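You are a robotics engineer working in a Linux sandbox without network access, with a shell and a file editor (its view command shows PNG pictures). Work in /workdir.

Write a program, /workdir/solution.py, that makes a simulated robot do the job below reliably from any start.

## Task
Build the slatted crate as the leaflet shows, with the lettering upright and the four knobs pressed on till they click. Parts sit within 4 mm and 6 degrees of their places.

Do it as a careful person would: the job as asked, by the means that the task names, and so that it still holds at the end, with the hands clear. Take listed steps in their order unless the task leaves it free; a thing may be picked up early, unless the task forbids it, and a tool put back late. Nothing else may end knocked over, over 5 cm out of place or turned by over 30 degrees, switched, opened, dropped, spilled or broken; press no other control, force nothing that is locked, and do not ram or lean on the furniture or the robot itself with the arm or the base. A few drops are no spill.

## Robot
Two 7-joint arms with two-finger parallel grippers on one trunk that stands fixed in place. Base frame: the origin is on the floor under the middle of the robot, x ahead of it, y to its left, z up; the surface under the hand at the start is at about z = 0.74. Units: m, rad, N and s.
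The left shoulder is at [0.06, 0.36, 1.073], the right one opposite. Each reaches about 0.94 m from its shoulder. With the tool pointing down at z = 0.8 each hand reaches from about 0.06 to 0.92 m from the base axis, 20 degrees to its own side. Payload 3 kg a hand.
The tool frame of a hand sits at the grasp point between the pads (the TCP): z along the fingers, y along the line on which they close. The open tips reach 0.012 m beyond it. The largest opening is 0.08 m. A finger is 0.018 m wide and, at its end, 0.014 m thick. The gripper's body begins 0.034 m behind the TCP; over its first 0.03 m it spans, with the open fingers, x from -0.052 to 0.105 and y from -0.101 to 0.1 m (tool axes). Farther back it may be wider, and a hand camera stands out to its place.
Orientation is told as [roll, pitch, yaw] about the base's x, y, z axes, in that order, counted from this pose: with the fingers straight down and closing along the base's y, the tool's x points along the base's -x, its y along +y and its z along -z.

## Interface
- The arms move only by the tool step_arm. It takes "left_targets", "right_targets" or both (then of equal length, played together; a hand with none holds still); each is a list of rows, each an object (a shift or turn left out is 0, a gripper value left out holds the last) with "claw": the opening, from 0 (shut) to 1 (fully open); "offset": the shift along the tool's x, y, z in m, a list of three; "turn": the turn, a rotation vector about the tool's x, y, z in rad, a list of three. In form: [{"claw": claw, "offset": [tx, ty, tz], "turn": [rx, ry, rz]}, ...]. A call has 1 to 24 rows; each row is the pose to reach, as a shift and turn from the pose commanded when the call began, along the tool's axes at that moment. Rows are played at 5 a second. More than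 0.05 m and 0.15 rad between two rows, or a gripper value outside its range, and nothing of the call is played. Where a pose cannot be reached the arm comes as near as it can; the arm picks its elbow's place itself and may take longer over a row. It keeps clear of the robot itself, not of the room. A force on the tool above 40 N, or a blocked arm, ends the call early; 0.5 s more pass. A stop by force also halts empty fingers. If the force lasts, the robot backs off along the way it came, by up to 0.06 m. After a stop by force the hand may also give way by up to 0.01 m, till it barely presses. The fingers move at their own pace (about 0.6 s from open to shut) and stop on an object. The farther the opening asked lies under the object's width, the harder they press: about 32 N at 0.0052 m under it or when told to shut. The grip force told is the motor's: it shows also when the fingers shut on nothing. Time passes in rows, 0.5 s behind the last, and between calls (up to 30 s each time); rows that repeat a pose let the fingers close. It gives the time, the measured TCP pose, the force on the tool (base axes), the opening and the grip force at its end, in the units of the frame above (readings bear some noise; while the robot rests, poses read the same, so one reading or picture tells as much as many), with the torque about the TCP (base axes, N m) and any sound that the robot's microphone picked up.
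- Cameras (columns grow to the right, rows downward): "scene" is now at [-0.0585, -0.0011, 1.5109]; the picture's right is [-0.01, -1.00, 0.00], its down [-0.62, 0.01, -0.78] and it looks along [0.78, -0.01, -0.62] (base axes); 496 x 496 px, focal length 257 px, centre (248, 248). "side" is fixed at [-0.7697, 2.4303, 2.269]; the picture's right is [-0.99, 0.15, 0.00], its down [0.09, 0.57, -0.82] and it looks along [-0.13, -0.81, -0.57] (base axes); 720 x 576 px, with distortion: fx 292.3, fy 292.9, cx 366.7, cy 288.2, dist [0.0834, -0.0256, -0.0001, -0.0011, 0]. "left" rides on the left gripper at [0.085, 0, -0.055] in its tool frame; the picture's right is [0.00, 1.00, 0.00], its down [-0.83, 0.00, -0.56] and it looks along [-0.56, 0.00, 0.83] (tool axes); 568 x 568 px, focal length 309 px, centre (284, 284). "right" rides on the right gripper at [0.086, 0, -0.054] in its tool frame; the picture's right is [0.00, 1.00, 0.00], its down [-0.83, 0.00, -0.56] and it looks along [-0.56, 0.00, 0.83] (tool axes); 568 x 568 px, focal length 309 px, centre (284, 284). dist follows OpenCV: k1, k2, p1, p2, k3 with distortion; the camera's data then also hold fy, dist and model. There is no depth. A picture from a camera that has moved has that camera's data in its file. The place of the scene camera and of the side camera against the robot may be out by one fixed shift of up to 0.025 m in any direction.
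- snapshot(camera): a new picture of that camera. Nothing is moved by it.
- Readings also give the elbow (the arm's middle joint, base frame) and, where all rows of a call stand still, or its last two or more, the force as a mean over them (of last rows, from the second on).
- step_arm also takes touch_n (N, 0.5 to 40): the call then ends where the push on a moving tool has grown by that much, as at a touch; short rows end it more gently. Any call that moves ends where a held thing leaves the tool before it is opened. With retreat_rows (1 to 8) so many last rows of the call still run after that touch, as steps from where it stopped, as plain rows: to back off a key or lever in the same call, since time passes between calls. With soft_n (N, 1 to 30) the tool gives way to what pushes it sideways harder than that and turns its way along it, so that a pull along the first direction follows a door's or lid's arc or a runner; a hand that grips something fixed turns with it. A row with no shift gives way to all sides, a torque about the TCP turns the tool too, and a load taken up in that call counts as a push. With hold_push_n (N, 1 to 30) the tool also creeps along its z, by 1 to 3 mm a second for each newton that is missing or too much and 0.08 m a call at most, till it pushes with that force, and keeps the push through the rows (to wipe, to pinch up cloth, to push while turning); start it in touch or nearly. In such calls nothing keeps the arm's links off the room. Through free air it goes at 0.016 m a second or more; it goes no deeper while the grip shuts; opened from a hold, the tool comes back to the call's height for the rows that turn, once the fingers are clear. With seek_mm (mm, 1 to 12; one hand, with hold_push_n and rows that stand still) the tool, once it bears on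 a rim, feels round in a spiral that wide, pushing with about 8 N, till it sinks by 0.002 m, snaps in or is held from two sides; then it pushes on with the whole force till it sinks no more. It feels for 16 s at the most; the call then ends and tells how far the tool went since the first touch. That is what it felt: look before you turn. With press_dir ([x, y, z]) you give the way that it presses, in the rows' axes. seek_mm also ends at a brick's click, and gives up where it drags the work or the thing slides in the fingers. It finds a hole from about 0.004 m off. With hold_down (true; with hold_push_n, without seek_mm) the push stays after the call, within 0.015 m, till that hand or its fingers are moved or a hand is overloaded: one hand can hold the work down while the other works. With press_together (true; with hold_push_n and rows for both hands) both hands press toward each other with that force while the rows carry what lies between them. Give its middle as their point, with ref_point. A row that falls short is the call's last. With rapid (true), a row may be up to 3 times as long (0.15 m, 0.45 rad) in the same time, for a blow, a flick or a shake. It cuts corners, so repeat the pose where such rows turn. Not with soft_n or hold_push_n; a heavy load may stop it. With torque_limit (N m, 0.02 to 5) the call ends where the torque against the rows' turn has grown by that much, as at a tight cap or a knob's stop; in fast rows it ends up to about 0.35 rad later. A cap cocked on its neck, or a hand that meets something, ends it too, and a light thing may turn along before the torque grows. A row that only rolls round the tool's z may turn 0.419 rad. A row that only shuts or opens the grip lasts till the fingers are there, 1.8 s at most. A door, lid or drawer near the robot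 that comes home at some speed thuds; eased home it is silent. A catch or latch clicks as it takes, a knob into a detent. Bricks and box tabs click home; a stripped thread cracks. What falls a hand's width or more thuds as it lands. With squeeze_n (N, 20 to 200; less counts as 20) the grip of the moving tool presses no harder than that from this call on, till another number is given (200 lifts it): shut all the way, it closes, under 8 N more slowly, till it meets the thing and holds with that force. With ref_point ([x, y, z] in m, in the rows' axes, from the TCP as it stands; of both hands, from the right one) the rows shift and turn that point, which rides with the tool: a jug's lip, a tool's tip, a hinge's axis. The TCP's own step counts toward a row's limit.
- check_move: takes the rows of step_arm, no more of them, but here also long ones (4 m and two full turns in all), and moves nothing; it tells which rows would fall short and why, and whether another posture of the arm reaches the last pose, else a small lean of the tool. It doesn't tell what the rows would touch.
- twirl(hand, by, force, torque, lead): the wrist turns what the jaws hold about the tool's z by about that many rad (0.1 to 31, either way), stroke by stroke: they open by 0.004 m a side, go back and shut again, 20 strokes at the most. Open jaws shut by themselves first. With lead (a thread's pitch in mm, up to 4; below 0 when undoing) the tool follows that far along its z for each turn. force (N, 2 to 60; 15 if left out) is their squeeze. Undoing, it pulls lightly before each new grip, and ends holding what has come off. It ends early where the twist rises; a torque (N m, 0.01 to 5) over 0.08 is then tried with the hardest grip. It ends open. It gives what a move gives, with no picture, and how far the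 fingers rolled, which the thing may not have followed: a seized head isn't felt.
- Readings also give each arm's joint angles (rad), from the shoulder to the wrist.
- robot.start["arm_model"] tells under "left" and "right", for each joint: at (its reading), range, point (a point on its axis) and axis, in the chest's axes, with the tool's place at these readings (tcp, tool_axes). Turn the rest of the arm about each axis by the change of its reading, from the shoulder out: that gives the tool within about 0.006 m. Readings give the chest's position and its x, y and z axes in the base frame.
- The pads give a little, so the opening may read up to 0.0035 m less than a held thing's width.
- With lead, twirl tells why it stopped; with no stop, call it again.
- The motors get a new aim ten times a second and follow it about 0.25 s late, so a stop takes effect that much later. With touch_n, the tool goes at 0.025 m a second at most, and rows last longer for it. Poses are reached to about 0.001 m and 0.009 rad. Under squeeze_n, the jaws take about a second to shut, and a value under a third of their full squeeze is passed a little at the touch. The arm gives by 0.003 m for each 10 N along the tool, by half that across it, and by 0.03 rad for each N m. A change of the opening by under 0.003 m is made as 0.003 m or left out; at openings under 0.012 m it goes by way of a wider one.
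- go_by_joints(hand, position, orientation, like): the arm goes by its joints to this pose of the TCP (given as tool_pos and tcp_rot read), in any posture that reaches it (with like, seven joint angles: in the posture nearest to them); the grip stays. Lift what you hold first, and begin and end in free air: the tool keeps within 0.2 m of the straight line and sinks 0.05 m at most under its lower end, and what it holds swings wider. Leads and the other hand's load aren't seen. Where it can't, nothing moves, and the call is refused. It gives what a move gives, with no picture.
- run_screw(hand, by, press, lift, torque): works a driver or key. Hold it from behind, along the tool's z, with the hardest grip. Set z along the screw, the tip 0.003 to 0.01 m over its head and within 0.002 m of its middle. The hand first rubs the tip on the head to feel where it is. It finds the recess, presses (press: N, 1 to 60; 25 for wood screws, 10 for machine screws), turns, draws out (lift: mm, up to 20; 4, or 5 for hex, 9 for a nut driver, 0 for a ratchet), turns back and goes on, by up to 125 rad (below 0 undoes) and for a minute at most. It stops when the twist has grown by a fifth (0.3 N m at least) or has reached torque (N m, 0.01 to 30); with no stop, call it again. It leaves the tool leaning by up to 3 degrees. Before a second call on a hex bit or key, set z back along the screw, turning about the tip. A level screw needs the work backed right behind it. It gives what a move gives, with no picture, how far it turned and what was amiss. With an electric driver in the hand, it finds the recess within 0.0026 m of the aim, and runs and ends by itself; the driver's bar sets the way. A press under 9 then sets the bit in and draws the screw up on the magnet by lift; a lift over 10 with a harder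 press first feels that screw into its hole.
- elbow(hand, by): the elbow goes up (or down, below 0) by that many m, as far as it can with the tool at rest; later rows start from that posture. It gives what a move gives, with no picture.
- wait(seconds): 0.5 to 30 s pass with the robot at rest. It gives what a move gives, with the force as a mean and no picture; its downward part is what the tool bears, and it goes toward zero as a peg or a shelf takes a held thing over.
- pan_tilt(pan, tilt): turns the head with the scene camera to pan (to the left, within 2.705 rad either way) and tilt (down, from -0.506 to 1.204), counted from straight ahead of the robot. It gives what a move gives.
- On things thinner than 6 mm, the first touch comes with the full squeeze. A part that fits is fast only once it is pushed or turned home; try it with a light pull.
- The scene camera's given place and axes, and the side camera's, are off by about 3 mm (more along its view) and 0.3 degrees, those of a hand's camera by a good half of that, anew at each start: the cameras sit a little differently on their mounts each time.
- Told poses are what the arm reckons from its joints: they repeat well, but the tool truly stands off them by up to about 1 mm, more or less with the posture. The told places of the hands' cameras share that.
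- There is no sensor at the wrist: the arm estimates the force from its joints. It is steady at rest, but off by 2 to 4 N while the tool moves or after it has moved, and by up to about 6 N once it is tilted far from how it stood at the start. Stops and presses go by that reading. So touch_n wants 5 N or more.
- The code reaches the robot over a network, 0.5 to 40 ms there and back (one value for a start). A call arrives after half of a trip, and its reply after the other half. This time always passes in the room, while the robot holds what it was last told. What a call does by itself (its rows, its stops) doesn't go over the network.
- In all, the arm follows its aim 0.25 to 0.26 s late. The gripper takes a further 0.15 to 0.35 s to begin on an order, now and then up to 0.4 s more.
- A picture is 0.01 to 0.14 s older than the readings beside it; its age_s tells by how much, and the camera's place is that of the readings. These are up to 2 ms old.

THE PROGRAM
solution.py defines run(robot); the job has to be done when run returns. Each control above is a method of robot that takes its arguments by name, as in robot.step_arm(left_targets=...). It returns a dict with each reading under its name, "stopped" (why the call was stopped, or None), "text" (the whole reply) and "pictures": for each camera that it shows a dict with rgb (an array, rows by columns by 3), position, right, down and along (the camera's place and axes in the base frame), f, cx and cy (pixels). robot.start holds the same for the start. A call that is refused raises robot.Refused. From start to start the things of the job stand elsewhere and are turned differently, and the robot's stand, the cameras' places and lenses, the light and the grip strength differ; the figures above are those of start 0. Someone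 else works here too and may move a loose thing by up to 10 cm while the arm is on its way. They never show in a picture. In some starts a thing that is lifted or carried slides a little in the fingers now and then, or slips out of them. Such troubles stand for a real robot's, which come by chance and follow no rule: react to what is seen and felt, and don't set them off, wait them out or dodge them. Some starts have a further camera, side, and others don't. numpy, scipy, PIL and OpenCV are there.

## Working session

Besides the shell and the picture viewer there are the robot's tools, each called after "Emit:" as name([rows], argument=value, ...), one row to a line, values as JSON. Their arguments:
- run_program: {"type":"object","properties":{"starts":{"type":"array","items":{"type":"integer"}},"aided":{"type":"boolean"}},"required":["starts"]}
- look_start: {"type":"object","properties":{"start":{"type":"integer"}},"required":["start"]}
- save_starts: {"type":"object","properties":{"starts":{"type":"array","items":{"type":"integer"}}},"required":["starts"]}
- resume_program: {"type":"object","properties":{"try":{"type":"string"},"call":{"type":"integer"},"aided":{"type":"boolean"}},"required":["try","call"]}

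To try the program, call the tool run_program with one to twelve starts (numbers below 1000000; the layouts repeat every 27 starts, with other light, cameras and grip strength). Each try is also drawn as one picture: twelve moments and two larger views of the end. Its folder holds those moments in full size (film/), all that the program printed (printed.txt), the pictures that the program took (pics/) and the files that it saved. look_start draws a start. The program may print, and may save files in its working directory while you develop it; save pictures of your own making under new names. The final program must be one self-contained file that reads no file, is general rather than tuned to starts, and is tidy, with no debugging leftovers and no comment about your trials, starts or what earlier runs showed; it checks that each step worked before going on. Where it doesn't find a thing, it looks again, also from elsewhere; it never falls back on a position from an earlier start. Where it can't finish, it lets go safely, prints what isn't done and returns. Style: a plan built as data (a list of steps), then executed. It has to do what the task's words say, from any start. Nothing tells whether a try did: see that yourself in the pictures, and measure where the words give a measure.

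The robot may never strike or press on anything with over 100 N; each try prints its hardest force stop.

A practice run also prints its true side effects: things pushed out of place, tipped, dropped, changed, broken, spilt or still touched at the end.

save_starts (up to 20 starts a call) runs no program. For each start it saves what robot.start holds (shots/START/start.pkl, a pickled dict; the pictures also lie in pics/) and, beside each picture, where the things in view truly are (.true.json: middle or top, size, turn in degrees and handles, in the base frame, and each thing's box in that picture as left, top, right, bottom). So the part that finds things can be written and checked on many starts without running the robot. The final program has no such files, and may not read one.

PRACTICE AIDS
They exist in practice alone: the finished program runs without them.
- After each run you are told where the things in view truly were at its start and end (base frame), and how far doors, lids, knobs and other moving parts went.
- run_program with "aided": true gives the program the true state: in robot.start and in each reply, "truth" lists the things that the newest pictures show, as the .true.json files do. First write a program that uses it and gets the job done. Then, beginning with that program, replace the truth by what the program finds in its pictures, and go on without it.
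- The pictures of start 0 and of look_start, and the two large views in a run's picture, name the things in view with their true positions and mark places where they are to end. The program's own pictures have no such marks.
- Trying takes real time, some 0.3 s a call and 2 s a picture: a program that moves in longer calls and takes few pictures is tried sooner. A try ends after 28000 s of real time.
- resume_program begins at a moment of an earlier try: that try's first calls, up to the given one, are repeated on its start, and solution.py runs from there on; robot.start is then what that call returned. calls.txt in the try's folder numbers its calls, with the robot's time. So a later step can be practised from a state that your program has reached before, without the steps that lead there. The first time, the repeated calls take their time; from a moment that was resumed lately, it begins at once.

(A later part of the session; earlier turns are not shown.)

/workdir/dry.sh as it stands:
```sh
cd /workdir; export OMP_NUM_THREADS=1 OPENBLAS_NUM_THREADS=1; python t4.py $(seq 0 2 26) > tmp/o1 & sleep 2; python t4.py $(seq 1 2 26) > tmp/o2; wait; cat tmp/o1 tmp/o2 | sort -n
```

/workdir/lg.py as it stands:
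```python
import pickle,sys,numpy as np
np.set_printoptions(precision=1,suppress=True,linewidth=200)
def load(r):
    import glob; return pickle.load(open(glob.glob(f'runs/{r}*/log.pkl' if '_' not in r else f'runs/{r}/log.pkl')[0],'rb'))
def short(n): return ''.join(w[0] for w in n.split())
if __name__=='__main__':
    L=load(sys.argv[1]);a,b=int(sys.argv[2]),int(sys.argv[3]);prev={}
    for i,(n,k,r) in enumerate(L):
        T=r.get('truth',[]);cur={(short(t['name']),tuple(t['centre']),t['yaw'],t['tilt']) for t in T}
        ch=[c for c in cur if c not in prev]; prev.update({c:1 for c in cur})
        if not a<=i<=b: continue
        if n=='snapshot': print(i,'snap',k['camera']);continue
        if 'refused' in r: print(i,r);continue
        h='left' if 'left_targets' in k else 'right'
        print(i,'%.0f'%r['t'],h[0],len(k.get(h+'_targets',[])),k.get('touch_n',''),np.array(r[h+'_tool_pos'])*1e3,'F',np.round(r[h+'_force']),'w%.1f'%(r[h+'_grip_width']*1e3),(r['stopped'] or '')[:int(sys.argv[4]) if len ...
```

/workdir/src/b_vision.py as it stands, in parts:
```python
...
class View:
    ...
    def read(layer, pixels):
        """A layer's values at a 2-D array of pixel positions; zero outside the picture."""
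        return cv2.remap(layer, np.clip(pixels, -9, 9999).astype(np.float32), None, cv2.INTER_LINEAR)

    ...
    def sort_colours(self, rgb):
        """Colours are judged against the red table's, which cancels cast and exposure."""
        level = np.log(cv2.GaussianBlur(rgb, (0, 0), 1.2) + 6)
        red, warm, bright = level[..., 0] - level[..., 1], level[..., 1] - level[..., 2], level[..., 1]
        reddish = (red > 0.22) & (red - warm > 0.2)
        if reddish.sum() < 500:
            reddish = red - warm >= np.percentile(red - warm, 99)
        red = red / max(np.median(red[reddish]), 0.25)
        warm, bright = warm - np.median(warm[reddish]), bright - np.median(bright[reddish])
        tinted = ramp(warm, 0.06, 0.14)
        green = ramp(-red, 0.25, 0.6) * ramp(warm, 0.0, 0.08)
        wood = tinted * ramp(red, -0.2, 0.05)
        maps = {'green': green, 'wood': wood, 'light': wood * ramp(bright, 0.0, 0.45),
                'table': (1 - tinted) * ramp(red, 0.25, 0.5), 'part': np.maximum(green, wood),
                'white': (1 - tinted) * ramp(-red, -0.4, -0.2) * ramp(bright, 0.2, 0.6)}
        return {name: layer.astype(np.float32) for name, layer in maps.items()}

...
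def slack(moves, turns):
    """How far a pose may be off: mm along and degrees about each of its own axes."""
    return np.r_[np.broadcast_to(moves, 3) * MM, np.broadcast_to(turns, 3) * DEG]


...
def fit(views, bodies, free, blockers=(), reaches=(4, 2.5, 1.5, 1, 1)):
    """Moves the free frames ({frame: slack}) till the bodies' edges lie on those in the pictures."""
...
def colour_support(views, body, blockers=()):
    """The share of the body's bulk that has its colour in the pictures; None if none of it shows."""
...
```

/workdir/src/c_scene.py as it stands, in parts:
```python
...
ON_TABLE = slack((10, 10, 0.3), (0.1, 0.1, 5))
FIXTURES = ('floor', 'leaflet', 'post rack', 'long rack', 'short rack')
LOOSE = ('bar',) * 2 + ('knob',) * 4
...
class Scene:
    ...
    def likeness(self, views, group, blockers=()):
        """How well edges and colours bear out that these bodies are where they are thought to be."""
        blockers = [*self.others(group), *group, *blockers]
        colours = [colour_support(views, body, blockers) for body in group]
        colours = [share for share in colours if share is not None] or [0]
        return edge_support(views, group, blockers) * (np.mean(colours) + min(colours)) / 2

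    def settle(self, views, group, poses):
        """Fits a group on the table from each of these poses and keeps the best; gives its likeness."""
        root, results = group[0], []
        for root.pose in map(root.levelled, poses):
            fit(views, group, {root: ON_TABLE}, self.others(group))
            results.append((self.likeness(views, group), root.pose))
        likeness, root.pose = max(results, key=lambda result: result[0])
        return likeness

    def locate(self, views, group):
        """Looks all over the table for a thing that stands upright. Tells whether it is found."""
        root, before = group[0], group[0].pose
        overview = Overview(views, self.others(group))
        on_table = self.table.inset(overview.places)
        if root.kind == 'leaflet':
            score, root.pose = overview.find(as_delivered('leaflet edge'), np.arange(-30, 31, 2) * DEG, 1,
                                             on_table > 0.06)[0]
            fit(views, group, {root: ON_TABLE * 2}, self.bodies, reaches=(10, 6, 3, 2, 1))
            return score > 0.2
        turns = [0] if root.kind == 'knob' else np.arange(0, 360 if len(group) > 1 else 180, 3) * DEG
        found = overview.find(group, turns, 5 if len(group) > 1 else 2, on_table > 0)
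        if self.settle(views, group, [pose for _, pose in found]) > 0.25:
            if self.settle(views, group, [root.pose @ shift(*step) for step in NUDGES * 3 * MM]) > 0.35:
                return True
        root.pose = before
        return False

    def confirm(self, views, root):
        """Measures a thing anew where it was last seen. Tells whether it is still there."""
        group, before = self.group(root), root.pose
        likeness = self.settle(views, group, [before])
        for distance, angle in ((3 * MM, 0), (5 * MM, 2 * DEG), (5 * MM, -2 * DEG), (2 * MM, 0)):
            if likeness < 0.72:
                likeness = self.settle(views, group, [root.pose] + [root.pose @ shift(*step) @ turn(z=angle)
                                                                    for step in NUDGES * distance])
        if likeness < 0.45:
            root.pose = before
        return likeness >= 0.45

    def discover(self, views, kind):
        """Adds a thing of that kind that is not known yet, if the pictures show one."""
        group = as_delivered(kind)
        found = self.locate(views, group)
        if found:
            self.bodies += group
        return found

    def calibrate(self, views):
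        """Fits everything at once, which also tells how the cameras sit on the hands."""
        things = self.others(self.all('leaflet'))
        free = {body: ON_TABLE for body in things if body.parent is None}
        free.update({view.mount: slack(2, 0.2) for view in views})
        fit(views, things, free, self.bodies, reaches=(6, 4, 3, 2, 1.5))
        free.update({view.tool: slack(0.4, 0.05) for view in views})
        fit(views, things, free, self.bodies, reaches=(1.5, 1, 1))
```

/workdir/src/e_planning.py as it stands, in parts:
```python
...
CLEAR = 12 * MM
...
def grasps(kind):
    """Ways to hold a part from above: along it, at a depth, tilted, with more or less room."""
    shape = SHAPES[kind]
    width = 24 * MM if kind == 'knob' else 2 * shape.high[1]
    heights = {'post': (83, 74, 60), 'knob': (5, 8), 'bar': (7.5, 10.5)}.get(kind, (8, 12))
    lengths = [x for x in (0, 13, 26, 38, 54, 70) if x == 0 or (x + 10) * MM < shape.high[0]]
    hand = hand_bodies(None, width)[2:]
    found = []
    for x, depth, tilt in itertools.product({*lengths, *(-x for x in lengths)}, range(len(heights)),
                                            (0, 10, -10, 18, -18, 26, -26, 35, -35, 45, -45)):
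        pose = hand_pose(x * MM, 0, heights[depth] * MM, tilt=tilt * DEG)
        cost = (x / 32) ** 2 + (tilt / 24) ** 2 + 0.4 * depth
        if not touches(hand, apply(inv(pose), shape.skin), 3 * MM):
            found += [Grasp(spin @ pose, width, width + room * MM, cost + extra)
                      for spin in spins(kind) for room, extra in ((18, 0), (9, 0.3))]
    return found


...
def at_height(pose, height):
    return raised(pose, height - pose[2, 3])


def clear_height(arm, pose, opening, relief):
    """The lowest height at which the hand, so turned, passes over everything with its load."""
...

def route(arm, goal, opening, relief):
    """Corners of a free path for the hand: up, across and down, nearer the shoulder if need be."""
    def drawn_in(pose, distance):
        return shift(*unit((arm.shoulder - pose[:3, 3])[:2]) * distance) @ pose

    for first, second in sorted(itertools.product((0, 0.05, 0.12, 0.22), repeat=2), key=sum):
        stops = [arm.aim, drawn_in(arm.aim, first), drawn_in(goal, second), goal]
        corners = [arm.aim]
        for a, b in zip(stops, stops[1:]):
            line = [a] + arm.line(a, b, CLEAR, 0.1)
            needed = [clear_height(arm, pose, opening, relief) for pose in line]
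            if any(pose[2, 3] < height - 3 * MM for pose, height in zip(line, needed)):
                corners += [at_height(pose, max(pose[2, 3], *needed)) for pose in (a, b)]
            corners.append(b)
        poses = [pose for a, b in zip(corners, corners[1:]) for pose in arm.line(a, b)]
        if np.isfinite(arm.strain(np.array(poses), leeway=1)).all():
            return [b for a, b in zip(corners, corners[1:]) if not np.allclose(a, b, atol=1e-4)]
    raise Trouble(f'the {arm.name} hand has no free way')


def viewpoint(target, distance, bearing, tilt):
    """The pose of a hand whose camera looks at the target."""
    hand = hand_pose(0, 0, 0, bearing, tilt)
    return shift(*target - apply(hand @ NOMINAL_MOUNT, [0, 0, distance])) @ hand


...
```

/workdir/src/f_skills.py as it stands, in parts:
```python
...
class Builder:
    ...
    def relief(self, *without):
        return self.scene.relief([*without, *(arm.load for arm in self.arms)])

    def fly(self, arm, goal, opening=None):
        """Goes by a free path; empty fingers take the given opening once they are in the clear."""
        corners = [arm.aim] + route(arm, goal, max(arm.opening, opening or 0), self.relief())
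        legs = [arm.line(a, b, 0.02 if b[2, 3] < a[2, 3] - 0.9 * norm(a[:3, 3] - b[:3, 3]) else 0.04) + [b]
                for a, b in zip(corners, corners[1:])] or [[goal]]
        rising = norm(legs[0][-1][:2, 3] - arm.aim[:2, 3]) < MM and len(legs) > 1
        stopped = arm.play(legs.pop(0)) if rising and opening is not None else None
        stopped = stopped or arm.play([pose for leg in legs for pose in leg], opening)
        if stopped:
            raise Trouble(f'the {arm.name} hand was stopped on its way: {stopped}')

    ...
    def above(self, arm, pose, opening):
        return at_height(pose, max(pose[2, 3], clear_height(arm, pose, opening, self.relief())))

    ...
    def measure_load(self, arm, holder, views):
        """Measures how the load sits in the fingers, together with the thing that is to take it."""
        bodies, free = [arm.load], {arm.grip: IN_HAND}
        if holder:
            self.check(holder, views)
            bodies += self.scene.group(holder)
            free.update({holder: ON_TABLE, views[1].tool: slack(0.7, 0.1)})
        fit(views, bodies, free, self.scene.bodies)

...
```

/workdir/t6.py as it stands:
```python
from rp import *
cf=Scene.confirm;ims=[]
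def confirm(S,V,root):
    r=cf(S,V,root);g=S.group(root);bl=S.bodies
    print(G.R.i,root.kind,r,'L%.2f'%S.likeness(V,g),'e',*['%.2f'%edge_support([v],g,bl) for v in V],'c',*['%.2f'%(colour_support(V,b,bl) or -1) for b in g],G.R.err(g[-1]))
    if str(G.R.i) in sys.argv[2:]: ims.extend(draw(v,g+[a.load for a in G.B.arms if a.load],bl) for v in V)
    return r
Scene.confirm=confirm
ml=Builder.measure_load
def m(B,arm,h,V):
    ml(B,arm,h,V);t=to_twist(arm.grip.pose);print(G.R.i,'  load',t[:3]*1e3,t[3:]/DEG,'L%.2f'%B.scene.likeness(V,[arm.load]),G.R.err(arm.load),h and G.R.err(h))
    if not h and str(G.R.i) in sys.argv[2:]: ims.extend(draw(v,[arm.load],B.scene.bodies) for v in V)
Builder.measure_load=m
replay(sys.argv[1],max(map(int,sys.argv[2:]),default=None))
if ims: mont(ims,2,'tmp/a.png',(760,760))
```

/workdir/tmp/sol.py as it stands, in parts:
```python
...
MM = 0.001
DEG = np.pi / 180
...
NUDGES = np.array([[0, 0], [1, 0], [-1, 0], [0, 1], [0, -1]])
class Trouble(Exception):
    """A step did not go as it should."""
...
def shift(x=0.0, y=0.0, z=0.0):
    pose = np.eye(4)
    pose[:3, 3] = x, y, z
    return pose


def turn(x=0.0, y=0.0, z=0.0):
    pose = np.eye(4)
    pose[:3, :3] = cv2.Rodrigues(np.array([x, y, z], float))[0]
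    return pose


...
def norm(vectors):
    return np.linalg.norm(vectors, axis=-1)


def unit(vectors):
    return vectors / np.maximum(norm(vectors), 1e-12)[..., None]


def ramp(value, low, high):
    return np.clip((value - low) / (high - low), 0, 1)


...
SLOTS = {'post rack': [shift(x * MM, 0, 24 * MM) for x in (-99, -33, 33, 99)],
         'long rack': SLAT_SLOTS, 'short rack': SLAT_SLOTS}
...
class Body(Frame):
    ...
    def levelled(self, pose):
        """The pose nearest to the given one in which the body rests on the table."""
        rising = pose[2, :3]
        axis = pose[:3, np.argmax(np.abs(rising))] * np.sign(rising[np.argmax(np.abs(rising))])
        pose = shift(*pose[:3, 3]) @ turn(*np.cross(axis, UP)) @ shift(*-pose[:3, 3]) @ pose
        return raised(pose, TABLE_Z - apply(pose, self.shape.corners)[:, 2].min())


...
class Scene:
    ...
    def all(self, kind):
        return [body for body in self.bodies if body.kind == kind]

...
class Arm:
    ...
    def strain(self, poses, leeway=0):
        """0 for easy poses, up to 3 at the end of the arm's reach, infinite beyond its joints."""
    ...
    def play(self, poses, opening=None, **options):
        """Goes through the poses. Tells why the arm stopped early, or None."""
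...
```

View /workdir/tmp/a.png

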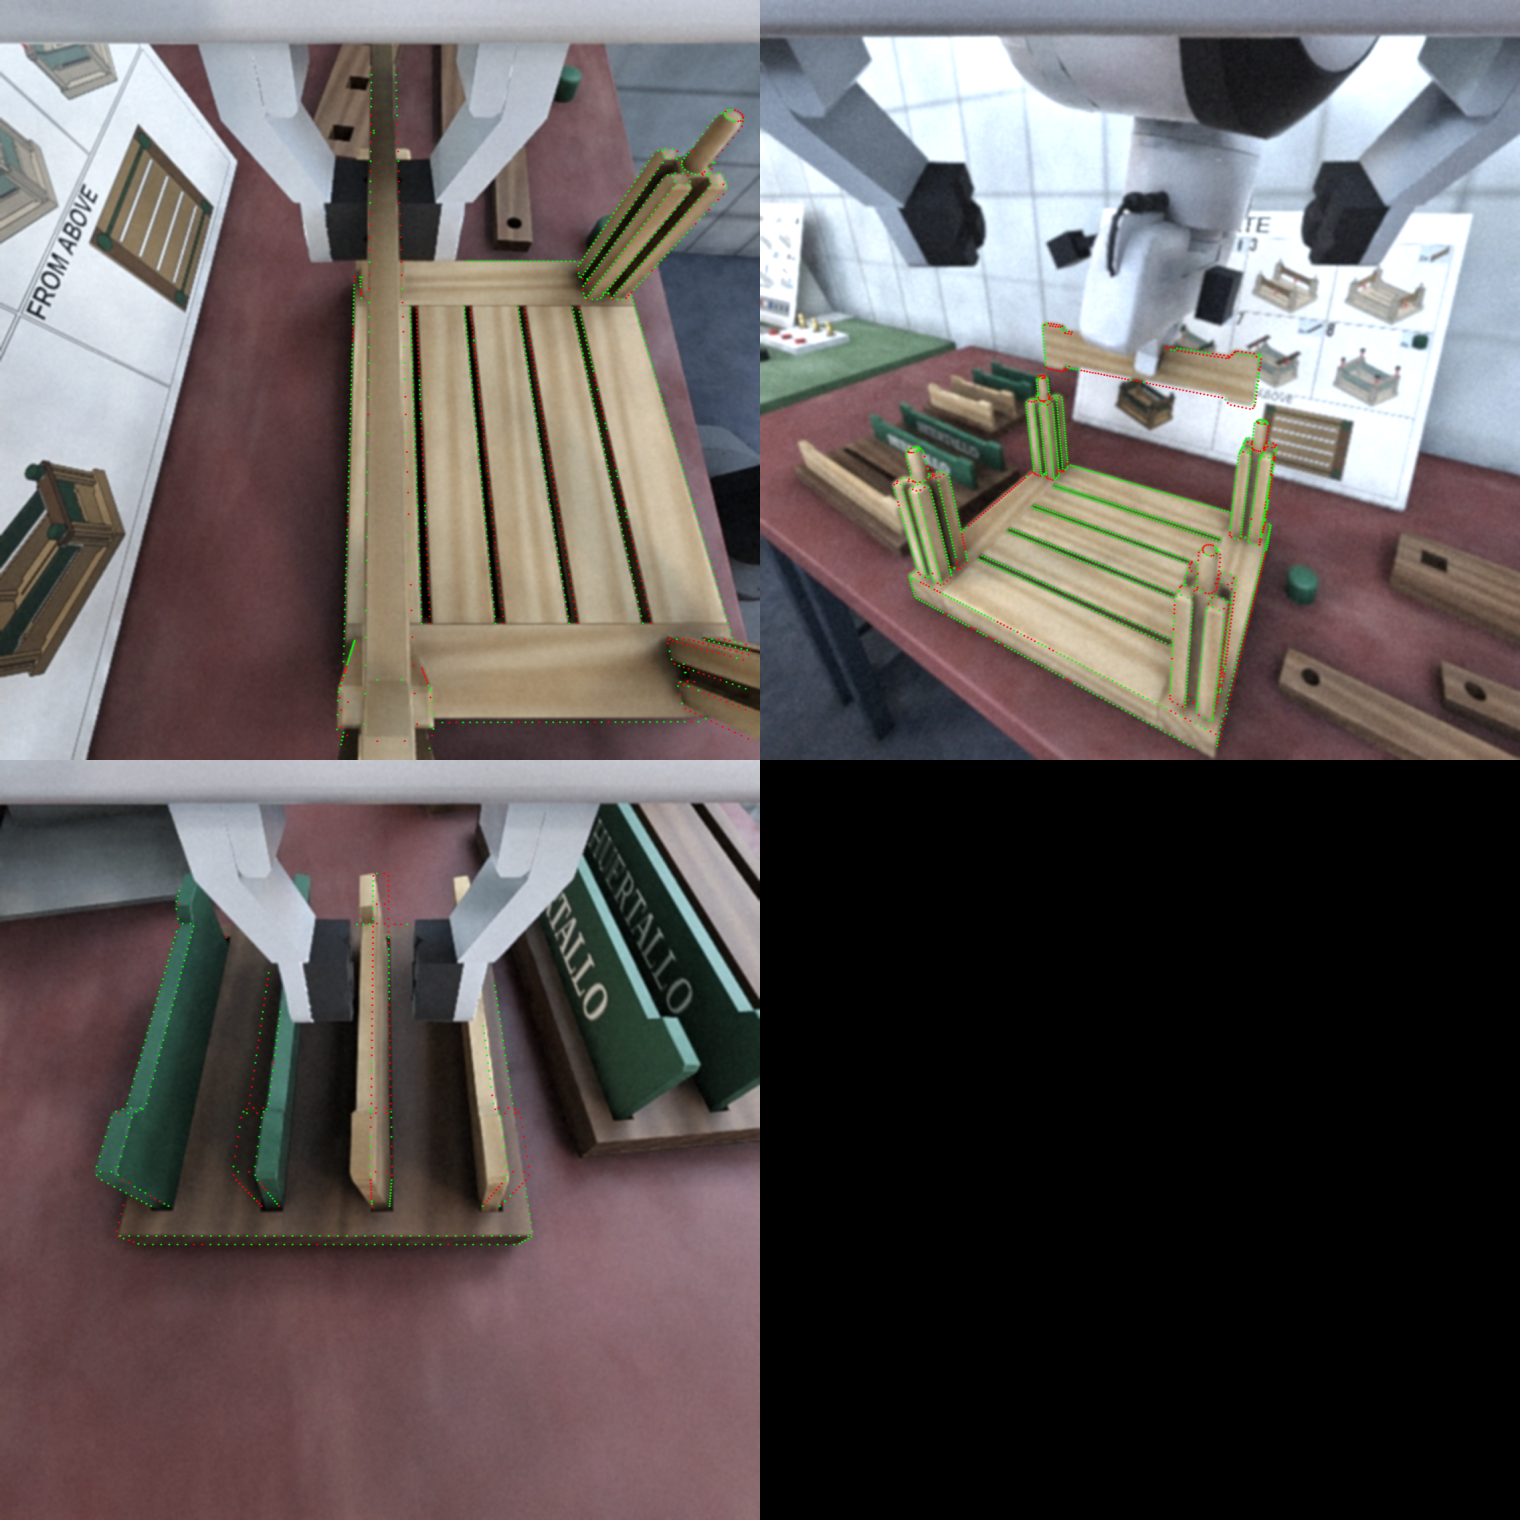

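```bash
cd /workdir && python - <<'E'
s=open('/workdir/src/b_vision.py').read()
s=s.replace("ramp(warm, 0.0, 0.08)","ramp(warm, -0.07, 0.02)")
open('/workdir/src/b_vision.py','w').write(s)
s=open('/workdir/src/c_scene.py').read()
s=s.replace("colours = [colour_support(views, body, blockers) for body in group]","colours = [colour_support(views, body, blockers) for body in group if body.kind not in SLOTS]")
s=s.replace("if share is not None] or [0]","if share is not None] or [group[0].kind in SLOTS]")
a=s.index('    def settle(');b=s.index('    def locate')
s=s[:a]+'''    def best_fit(self, views, bodies, free, frame, starts):
        """Fits with the frame begun at each of these poses and keeps the best; gives its likeness."""
        begun, results = {other: other.pose for other in free}, []
        for start in starts:
            for other, pose in {**begun, frame: start}.items():
                other.pose = pose
            fit(views, bodies, free, self.bodies)
            results.append((self.likeness(views, bodies), {other: other.pose for other in free}))
        likeness, poses = max(results, key=lambda result: result[0])
        for other, pose in poses.items():
            other.pose = pose
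        return likeness

    def settle(self, views, group, poses, watcher=None):
        """Fits a thing on the table, with what it holds; gives its likeness. Slats may lean in their slots."""
        root = group[0]
        free = {root: ON_TABLE, **({watcher.tool: BETWEEN_ARMS} if watcher else {})}
        likeness = self.best_fit(views, group, free, root, map(root.levelled, poses))
        upright = {slat: slat.pose for slat in group[1:] if 'slat' in slat.kind and root.kind in SLOTS}
        if upright and 0.2 < likeness < 0.8:
            for slat, pose in upright.items():
                leaning = [pose @ shift(z=-16 * MM) @ turn(x=angle * DEG) @ shift(z=16 * MM) for angle in (0, 6, -6)]
                self.best_fit(views, [slat], {slat: IN_SLOT}, slat, leaning)
            likeness = self.best_fit(views, group, {**free, **dict.fromkeys(upright, IN_SLOT)}, root, [root.pose])
            for slat, pose in upright.items():
                slat.pose = pose
        return likeness

'''+s[b:]
a=s.index('    def confirm(');b=s.index('    def discover')
s=s[:a]+'''    def confirm(self, views, root):
        """Measures a thing anew where it was last seen. Tells whether it is still there."""
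        group, before, watcher = self.group(root), root.pose, views[1] if len(views) == 2 else None
        likeness = self.settle(views, group, [before], watcher)
        for distance, angle in ((3 * MM, 0), (5 * MM, 2 * DEG), (5 * MM, -2 * DEG), (2 * MM, 0)):
            if likeness < 0.72:
                nearby = [root.pose @ shift(*step) @ turn(z=angle) for step in NUDGES * distance]
                likeness = self.settle(views, group, [root.pose] + nearby, watcher)
        if likeness < 0.45:
            root.pose = before
        return likeness >= 0.45

'''+s[b:]
s=s.replace("FIXTURES =","IN_SLOT = slack((0.3, 2, 0.05), (6, 0.02, 0.2))\nBETWEEN_ARMS = slack(1, 0.1)\nFIXTURES =",1)
s=s.replace("free = {body: ON_TABLE for body in things if body.parent is None}","free = {body: slack((10, 10, 0.01), (0.01, 0.01, 5)) for body in things if body.parent is None}\n        for body in free:\n            body.pose = body.levelled(body.pose)")
open('/workdir/src/c_scene.py','w').write(s)
s=open('/workdir/src/f_skills.py').read()
s=s.replace("views[1].tool: slack(0.7, 0.1)","views[1].tool: BETWEEN_ARMS")
open('/workdir/src/f_skills.py','w').write(s)
E
rm tmp/sv_*; python t6.py 012_start5 180 | tail -27; python t6.py 012_start8 | tail -12; python lg.py 012_start5 136 146
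```

```text
make room for the crate: the right hand was stopped on its way: the arm fell short
diverged at 20: snapshot ['camera'] vs step_arm ['left_targets']
152 short rack True L0.50 e 0.50 c 0.95 1.00 0.98 1.00 1.00 [-0.9  1.1  0.1]
154 short rack True L0.55 e 0.57 c 0.92 1.00 0.93 1.00 1.00 [-0.1  1.3  0.3]
162 floor True L0.77 e 0.73 0.84 c 1.00 1.00 0.99 -1.00 0.99 0.98 1.00 [-0.9 -0.3  0.2]
162   load [ 0.3  0.2 -0.8] [ 0.1  0.4 -0.2] L0.77 [0.  0.5 0.4] [-0.8  0.1  0.1]
171 short rack True L0.82 e 0.83 c 0.99 1.00 1.00 1.00 [-0.6  0.7 -0.2]
179 short rack True L0.33 e 0.33 c 0.97 1.00 0.97 1.00 [-1.5  2.   1.1]
181 short rack True L0.53 e 0.53 c 0.95 0.98 1.00 1.00 [-1.1  1.   0.8]
189 floor True L0.77 e 0.77 0.85 c 1.00 0.99 0.95 1.00 0.99 0.99 1.00 1.00 [ 0.3 -0.8  0.1]
189   load [0.7 0.3 0.6] [-0.1 -0.6 -0.1] L0.68 [ 0.2 -0.9  0.7] [-1.  -0.8  0.3]
198 long rack False L0.03 e 0.26 c 0.15 0.45 0.01 [10.6  4.1 -0.1]
fit long green slat 1: the long rack is not where it was
diverged at 200: snapshot ['camera'] vs step_arm ['right_targets']
136 snap left
137 264 l 3  [743.4 387.8 800.9] F [-1.  0. -0.] w15.0 
138 266 l 7 7 [743.6 387.4 773.6] F [0. 0. 1.] w15.0 
139 268 l 3  [743.5 387.4 773.5] F [-0.  1.  1.] w6.1  sps[744, 388, 766]-91/0
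140 270 l 6 20 [728.3 396.2 773.6] F [-1.  0.  0.] w6.1  sps[766, 390, 766]-98/0 sgs[804, 384, 766]-98/0 sps[728, 397, 767]-99/0
141 271 l 3  [728.3 396.2 773.7] F [-1. -0.  1.] w15.0  sps[728, 397, 766]-99/0 sgs[841, 379, 766]-98/0
142 272 l 2  [728.6 395.2 812.2] F [1. 1. 0.] w15.0 
143 274 l 7  [728.1 396.4 841.8] F [ 1. -0.  0.] w80.0  sps[775, 388, 766]-99/9 sps[737, 396, 766]-99/9 sgs[808, 383, 766]-99/9
144 snap left
145 277 l 3  [776.2 414.9 825.5] F [ 0. -1.  0.] w15.0 
146 snap left
```

```bash
cd /workdir && python - <<'E'
s=open('/workdir/src/e_planning.py').read()
a=s.index('def route(');b=s.index('def viewpoint')
s=s[:a]+'''def lifted(arm, pose, opening, relief):
    return at_height(pose, max(pose[2, 3], clear_height(arm, pose, opening, relief)))


def upright_leg(a, b):
    return norm(a[:2, 3] - b[:2, 3]) < 0.1 * MM and np.allclose(a[:3, :3], b[:3, :3], atol=1e-4)


def route(arm, goal, opening, relief):
    """Corners of a free path for the hand: up, across and down, nearer the shoulder if need be."""
    def drawn_in(pose, distance):
        return lifted(arm, shift(*unit((arm.shoulder - pose[:3, 3])[:2]) * distance) @ pose, opening, relief)

    for first, second in sorted(itertools.product((0, 0.05, 0.12, 0.22), repeat=2), key=sum):
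        stops = [drawn_in(arm.aim, 0), drawn_in(arm.aim, first), drawn_in(goal, second), drawn_in(goal, 0)]
        corners = [arm.aim, stops[0]]
        for a, b in zip(stops, stops[1:]):
            line = arm.line(a, b, CLEAR, 0.1)
            needed = [clear_height(arm, pose, opening, relief) for pose in line]
            if any(pose[2, 3] < height - 3 * MM for pose, height in zip(line, needed)):
                corners += [at_height(pose, max(pose[2, 3], *needed)) for pose in (a, b)]
            corners.append(b)
        corners.append(goal)
        corners = [b for a, b, c in zip(corners, corners[1:], corners[2:]) if not upright_leg(a, c)] + [goal]
        poses = [pose for a, b in zip([arm.aim] + corners, corners) for pose in arm.line(a, b)]
        if np.isfinite(arm.strain(np.array(poses), leeway=1)).all():
            return corners
    raise Trouble(f'the {arm.name} hand has no free way')


'''+s[b:]
s=s.replace("((18, 0), (9, 0.3))","((18, 0), (11, 0.5))")
open('/workdir/src/e_planning.py','w').write(s)
s=open('/workdir/src/f_skills.py').read()
a=s.index('        legs = [arm.line');b=s.index('        if stopped:')
s=s[:a]+'''        legs = [arm.line(a, b, 0.02 if upright_leg(a, b) else 0.04) + [b] for a, b in zip(corners, corners[1:])]
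        rises_first = opening is not None and len(legs) > 1 and corners[1][2, 3] > corners[0][2, 3] + 3 * MM
        stopped = arm.play(legs.pop(0)) if rises_first else None
        stopped = stopped or arm.play([pose for leg in legs for pose in leg] + [goal], opening)
'''+s[b:]
s=s.replace("return at_height(pose, max(pose[2, 3], clear_height(arm, pose, opening, self.relief())))","return lifted(arm, pose, opening, self.relief())")
open('/workdir/src/f_skills.py','w').write(s)
E
rm tmp/sv_012_start5*; python t6.py 012_start5 17 >/dev/null; sh dry.sh | grep FAIL | grep -v "to be seen" | cut -c1-200
```

```text
13 >b [f -70,-30,15°] [s -40,0,24°] k:r1.6/2.6 rake(0,0,0°) FAIL fit knob 4: no knob is within reach | calls 252 rows 2218 t8
19 [f -90,-130,0°] [s -40,0,-24°] rake(0,0,0°) FAIL fit bar 2: no bar is within reach | calls 189 rows 1731 t6
20 >k [f -90,-40,0°] [s -24,0,0°] rake(0,0,0°) FAIL fit knob 4: no knob is within reach | calls 248 rows 2184 t8
23 >b b:r5.7/5.8 >k [f -70,-120,7°] [s -60,60,60°] [s -24,32,24°] FAIL fit short green slat 2: there is no hold by which to slide the short rack | calls 187 rows 1626 t6
25 [f -40,-30,15°] [s -40,0,-8°] FAIL fit bar 2: the right hand has no free way | calls 192 rows 1756 t6
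```

```bash
cd /workdir && ls && cat mk.sh && wc -l src/* && cat src/a_geometry.py
```

```text
__pycache__
dbg.py
dry.sh
lay.py
lg.py
load.py
mk.sh
mont.py
pics
rp.py
runs
shots
solution.py
src
start0
t1.py
t2.py
t3.py
t4.py
t5.py
t6.py
t7.py
tmp
truths.py
xlib.py
#!/bin/sh
cd /workdir; if [ "$1" = final ]; then cat src/[a-y]_*.py > solution.py; else cat src/[a-z]_*.py > solution.py; fi; python -m py_compile solution.py && wc -l solution.py
  287 src/a_geometry.py
  287 src/b_vision.py
  155 src/c_scene.py
  110 src/d_arm.py
  291 src/e_planning.py
  319 src/f_skills.py
   37 src/g_plan.py
   34 src/z_debug.py
 1520 total
"""Build the slatted crate: posts, plain slats, green slats, carrying bars, knobs.

Parts are found by colour in the hand cameras' pictures and measured by fitting their edges.
The job is a list of steps (see make_plan); each step is checked by touch and sight.
"""
import itertools
from collections import namedtuple
from functools import lru_cache

import cv2
import numpy as np
from scipy.spatial import cKDTree
from scipy.spatial.transform import Rotation

MM = 0.001
DEG = np.pi / 180
TABLE_Z = 0.74
UP = np.array([0.0, 0.0, 1.0])
NUDGES = np.array([[0, 0], [1, 0], [-1, 0], [0, 1], [0, -1]])


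class Trouble(Exception):
    """A step did not go as it should."""


class Dropped(Trouble):
    """A hand has lost its load."""


# ---------------------------------------------------------------- poses

def shift(x=0.0, y=0.0, z=0.0):
    pose = np.eye(4)
    pose[:3, 3] = x, y, z
    return pose


def turn(x=0.0, y=0.0, z=0.0):
    pose = np.eye(4)
    pose[:3, :3] = cv2.Rodrigues(np.array([x, y, z], float))[0]
    return pose


def inv(pose):
    out = np.eye(4)
    out[:3, :3] = pose[:3, :3].T
    out[:3, 3] = -pose[:3, 3] @ pose[:3, :3]
    return out


def apply(pose, points):
    return np.asarray(points) @ pose[:3, :3].T + pose[:3, 3]


def from_twist(twist):
    return shift(*twist[:3]) @ turn(*twist[3:])


def to_twist(pose):
    return np.r_[pose[:3, 3], Rotation.from_matrix(pose[:3, :3]).as_rotvec()]


def between(a, b, share):
    """The pose that share of the way from a to b."""
    return a @ from_twist(to_twist(inv(a) @ b) * share)


def raised(pose, height):
    return shift(z=height) @ pose


def yaw_of(pose):
    return np.arctan2(pose[1, 0], pose[0, 0])


def wrap(angle):
    return (angle + np.pi) % (2 * np.pi) - np.pi


def norm(vectors):
    return np.linalg.norm(vectors, axis=-1)


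def unit(vectors):
    return vectors / np.maximum(norm(vectors), 1e-12)[..., None]


def ramp(value, low, high):
    return np.clip((value - low) / (high - low), 0, 1)


class Frame:
    """A pose, told in the frame that carries it (the base frame if there is none)."""

    def __init__(self, pose, parent=None):
        self.pose, self.parent = pose, parent

    @property
    def world(self):
        return self.pose if self.parent is None else self.parent.world @ self.pose

    def chain(self):
        return [self] + (self.parent.chain() if self.parent else [])

    def attach(self, parent):
        world = self.world
        self.parent, self.pose = parent, world if parent is None else inv(parent.world) @ world


# ---------------------------------------------------------------- shapes (given in mm)

class Shape:
    """Points along a thing's edges, to match with pictures, and boxes that make up its bulk."""

    def __init__(self, colour, edges, boxes, spacing=3.0):
        self.colour = colour
        self.boxes = np.array(boxes, float).reshape(-1, 3, 2).transpose(0, 2, 1) * MM
        rows = []
        for a, b, normal_a, normal_b in edges:
            count = max(1, int(norm(b - a) / spacing))
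            for share in (np.arange(count) + 0.5) / count:
                rows.append([(a + (b - a) * share) * MM, (b - a) / count * MM, normal_a, normal_b])
        self.points, self.steps, self.normal_a, self.normal_b = np.reshape(rows, (-1, 4, 3)).transpose(1, 0, 2)
        self.sharp = (self.normal_a * self.normal_b).sum(1) < np.cos(40 * DEG)
        self.skin = np.vstack([self.box_skin(low, high, 2 * spacing * MM) for low, high in self.boxes])
        self.core = np.vstack([self.box_skin(low + 1.5 * MM, high - 1.5 * MM, 2 * spacing * MM)
                               for low, high in self.boxes])
        self.low, self.high = self.skin.min(0), self.skin.max(0)
        self.middle = (self.low + self.high) / 2
        self.corners = np.array(list(itertools.product(*zip(self.low, self.high))))

    @staticmethod
    def box_skin(low, high, spacing):
        axes = [np.linspace(a, b, int(np.ceil((b - a) / spacing)) + 1) for a, b in zip(low, high)]
        grid = np.stack(np.meshgrid(*axes), -1).reshape(-1, 3)
        return grid[(np.isclose(grid, low) | np.isclose(grid, high)).any(1)]


def oblong(x0, x1, y0, y1, z):
    return np.array([[x0, y0, z], [x1, y0, z], [x1, y1, z], [x0, y1, z]], float)


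def square(half, z, x=0.0, y=0.0):
    return oblong(x - half, x + half, y - half, y + half, z)


def circle(radius, z, x=0.0, sides=20):
    angle = np.arange(sides) * 2 * np.pi / sides
    return np.c_[x + radius * np.cos(angle), radius * np.sin(angle), np.full(sides, float(z))]


def solid(*rings):
    """Edges (ends and the normals of both faces) of the solid through these anticlockwise rings."""
    axis = unit(rings[-1].mean(0) - rings[0].mean(0))
    count = len(rings[0])
    walls = [unit(np.cross(np.roll(a, -1, 0) - a, b - a)) for a, b in zip(rings, rings[1:])]
    faces = [[-axis] * count] + walls + [[axis] * count]
    edges = []
    for level, ring in enumerate(rings):
        for i in range(count):
            edges.append((ring[i], ring[(i + 1) % count], faces[level][i], faces[level + 1][i]))
            if level < len(walls):
                edges.append((ring[i], rings[level + 1][i], walls[level][i - 1], walls[level][i]))
    return edges


def rim(ring, facing=UP):
    """Edges of a hole in a face; they show whenever that face does."""
    return [(a, b, facing, -facing) for a, b in zip(ring, np.roll(ring, -1, 0))]


def block(x0, x1, y0, y1, z0, z1):
    return solid(oblong(x0, x1, y0, y1, z0), oblong(x0, x1, y0, y1, z1))


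CORNERS = [(x, y) for x in (-108, 108) for y in (-73, 73)]
SLAT_SLOTS = [shift(0, y * MM, 26 * MM) for y in (-57, -19, 19, 57)]
SLOTS = {'post rack': [shift(x * MM, 0, 24 * MM) for x in (-99, -33, 33, 99)],
         'long rack': SLAT_SLOTS, 'short rack': SLAT_SLOTS}


def floor_shape():
    bulk = (-126, 126, -91, 91, 0, 24)
    edges = block(*bulk)
    for x, y in CORNERS:
        edges += rim(square(8.3, 24, x, y))
    for y in (-52.5, -17.5, 17.5, 52.5):
        edges += [(np.array([-90, y + side * 2, 24]), np.array([90, y + side * 2, 24]), UP, np.array([0, -side, 0]))
                  for side in (-1, 1)]
    return Shape('light', edges, [bulk])


def post_shape():
    edges = solid(square(6, -21), square(8, -18), square(8, 0))
    edges += solid(circle(5.5, 89), circle(5.5, 110), circle(3.7, 113))
    boxes = [(-7.5, 7.5, -7.5, 7.5, -21, 0), (-7, 7, -7, 7, 0, 88), (-4.5, 4.5, -4.5, 4.5, 88, 113)]
    for x, y in itertools.product((-8.25, 8.25), repeat=2):
        edges += solid(square(4.75, 0, x, y), square(4.75, 86, x, y), square(3.55, 89, x, y))
        boxes.append((x - 4.75, x + 4.75, y - 4.75, y + 4.75, 0, 88))
    return Shape('light', edges, boxes)


def slat_shape(colour, half):
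    quarter = [(half, 20), (half - 1.2, 22), (half - 19.5, 22), (half - 24, 17)]
    upper = quarter + [(-x, z) for x, z in quarter[::-1]]
    outline = upper + [(-x, -z) for x, z in upper]
    edges = solid(*[np.array([(x, y, z) for x, z in outline], float) for y in (3, -3)])
    return Shape(colour, edges, [(-half, half, -3, 3, -17, 17), (-half, 20 - half, -3, 3, -22, 22),
                                 (half - 20, half, -3, 3, -22, 22)])


def bar_shape():
    bulk = (-90, 90, -13, 13, -6, 6)
    edges = block(*bulk)
    for x, side in itertools.product((-73, 73), (-1, 1)):
        edges += rim(circle(5.9, 6 * side, x), side * UP)
    return Shape('wood', edges, [bulk])


def knob_shape():
    edges = solid(circle(12, -10.5, sides=28), circle(12, 8, sides=28), circle(9.5, 10.5, sides=28))
    return Shape('green', edges, [(-11, 11, -5, 5, -10.5, 10), (-5, 5, -11, 11, -10.5, 10),
                                  (-8.5, 8.5, -8.5, 8.5, -10.5, 10)], spacing=2.0)


def board_shape(half_x, half_y, height):
    bulk = (-half_x, half_x, -half_y, half_y, 0, height)
    return Shape('wood', block(*bulk), [bulk])


def leaflet_shape():
    """A board that leans back on its stand; the origin is in the middle of its lower edge."""
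    steps = [(8.75 * i + 4, 150, -210, 210, 24 * i, 24 * (i + 1)) for i in range(12)]
    face = np.array([[0, 210, 2], [0, -210, 2], [104, -210, 286], [104, 210, 286]], float)
    return Shape('white', rim(face, np.array([-0.94, 0, 0.34])), steps, spacing=8.0)


SHAPES = {
    'floor': floor_shape(), 'post': post_shape(), 'bar': bar_shape(), 'knob': knob_shape(),
    'long plain slat': slat_shape('light', 100), 'long green slat': slat_shape('green', 100),
    'short plain slat': slat_shape('light', 65), 'short green slat': slat_shape('green', 65),
    'post rack': board_shape(125, 26, 24), 'long rack': board_shape(110, 70, 16),
    'short rack': board_shape(75, 70, 16), 'leaflet': leaflet_shape(),
    'leaflet edge': Shape('white', [], [(0, 30, -210, 210, -1, 3)], spacing=8.0),
    'finger': Shape('white', [], [(-9, 9, 0, 15, -7, 12), (-10, 10, 9, 21, -15, -7), (-11, 11, 12, 27, -34, -15)]),
    'palm': Shape('white', [], [(-19, 19, -101, 101, -60, -34), (-28, 28, -101, 101, -105, -60),
                                (-52, -18, -17, 17, -83, -43), (-44, 44, -90, 90, -150, -105),
                                (-46, 46, -46, 46, -285, -150)], spacing=5.0),
    'camera': Shape('white', [], [(75, 111, -13, 13, -84, -48), (55, 80, -6, 6, -88, -68),
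                                  (28, 55, -6, 6, -100, -79)]),
}


class Body(Frame):
    """A thing of a known shape. Parts in a rack or in the crate have it as their parent."""

    def __init__(self, kind, pose, parent=None):
        super().__init__(pose, parent)
        self.kind = kind

    @property
    def shape(self):
        return SHAPES[self.kind]

    @property
    def middle(self):
        return apply(self.world, self.shape.middle)

    @property
    def skin(self):
        return apply(self.world, self.shape.skin)

    def levelled(self, pose):
        """The pose nearest to the given one in which the body rests on the table."""
        rising = pose[2, :3]
        axis = pose[:3, np.argmax(np.abs(rising))] * np.sign(rising[np.argmax(np.abs(rising))])
        pose = shift(*pose[:3, 3]) @ turn(*np.cross(axis, UP)) @ shift(*-pose[:3, 3]) @ pose
        return raised(pose, TABLE_Z - apply(pose, self.shape.corners)[:, 2].min())


def as_delivered(kind):
    """A thing as it stands on the table, followed by what it holds."""
    thing = Body(kind, shift(z=TABLE_Z - SHAPES[kind].low[2]))
    if kind == 'post rack':
        return [thing] + [Body('post', slot, thing) for slot in SLOTS[kind]]
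    kinds = [kind.replace('rack', colour + ' slat') for colour in ('plain', 'plain', 'green', 'green')]
    return [thing] + [Body(slat, slot, thing) for slat, slot in zip(kinds, SLOTS.get(kind, []))]
```

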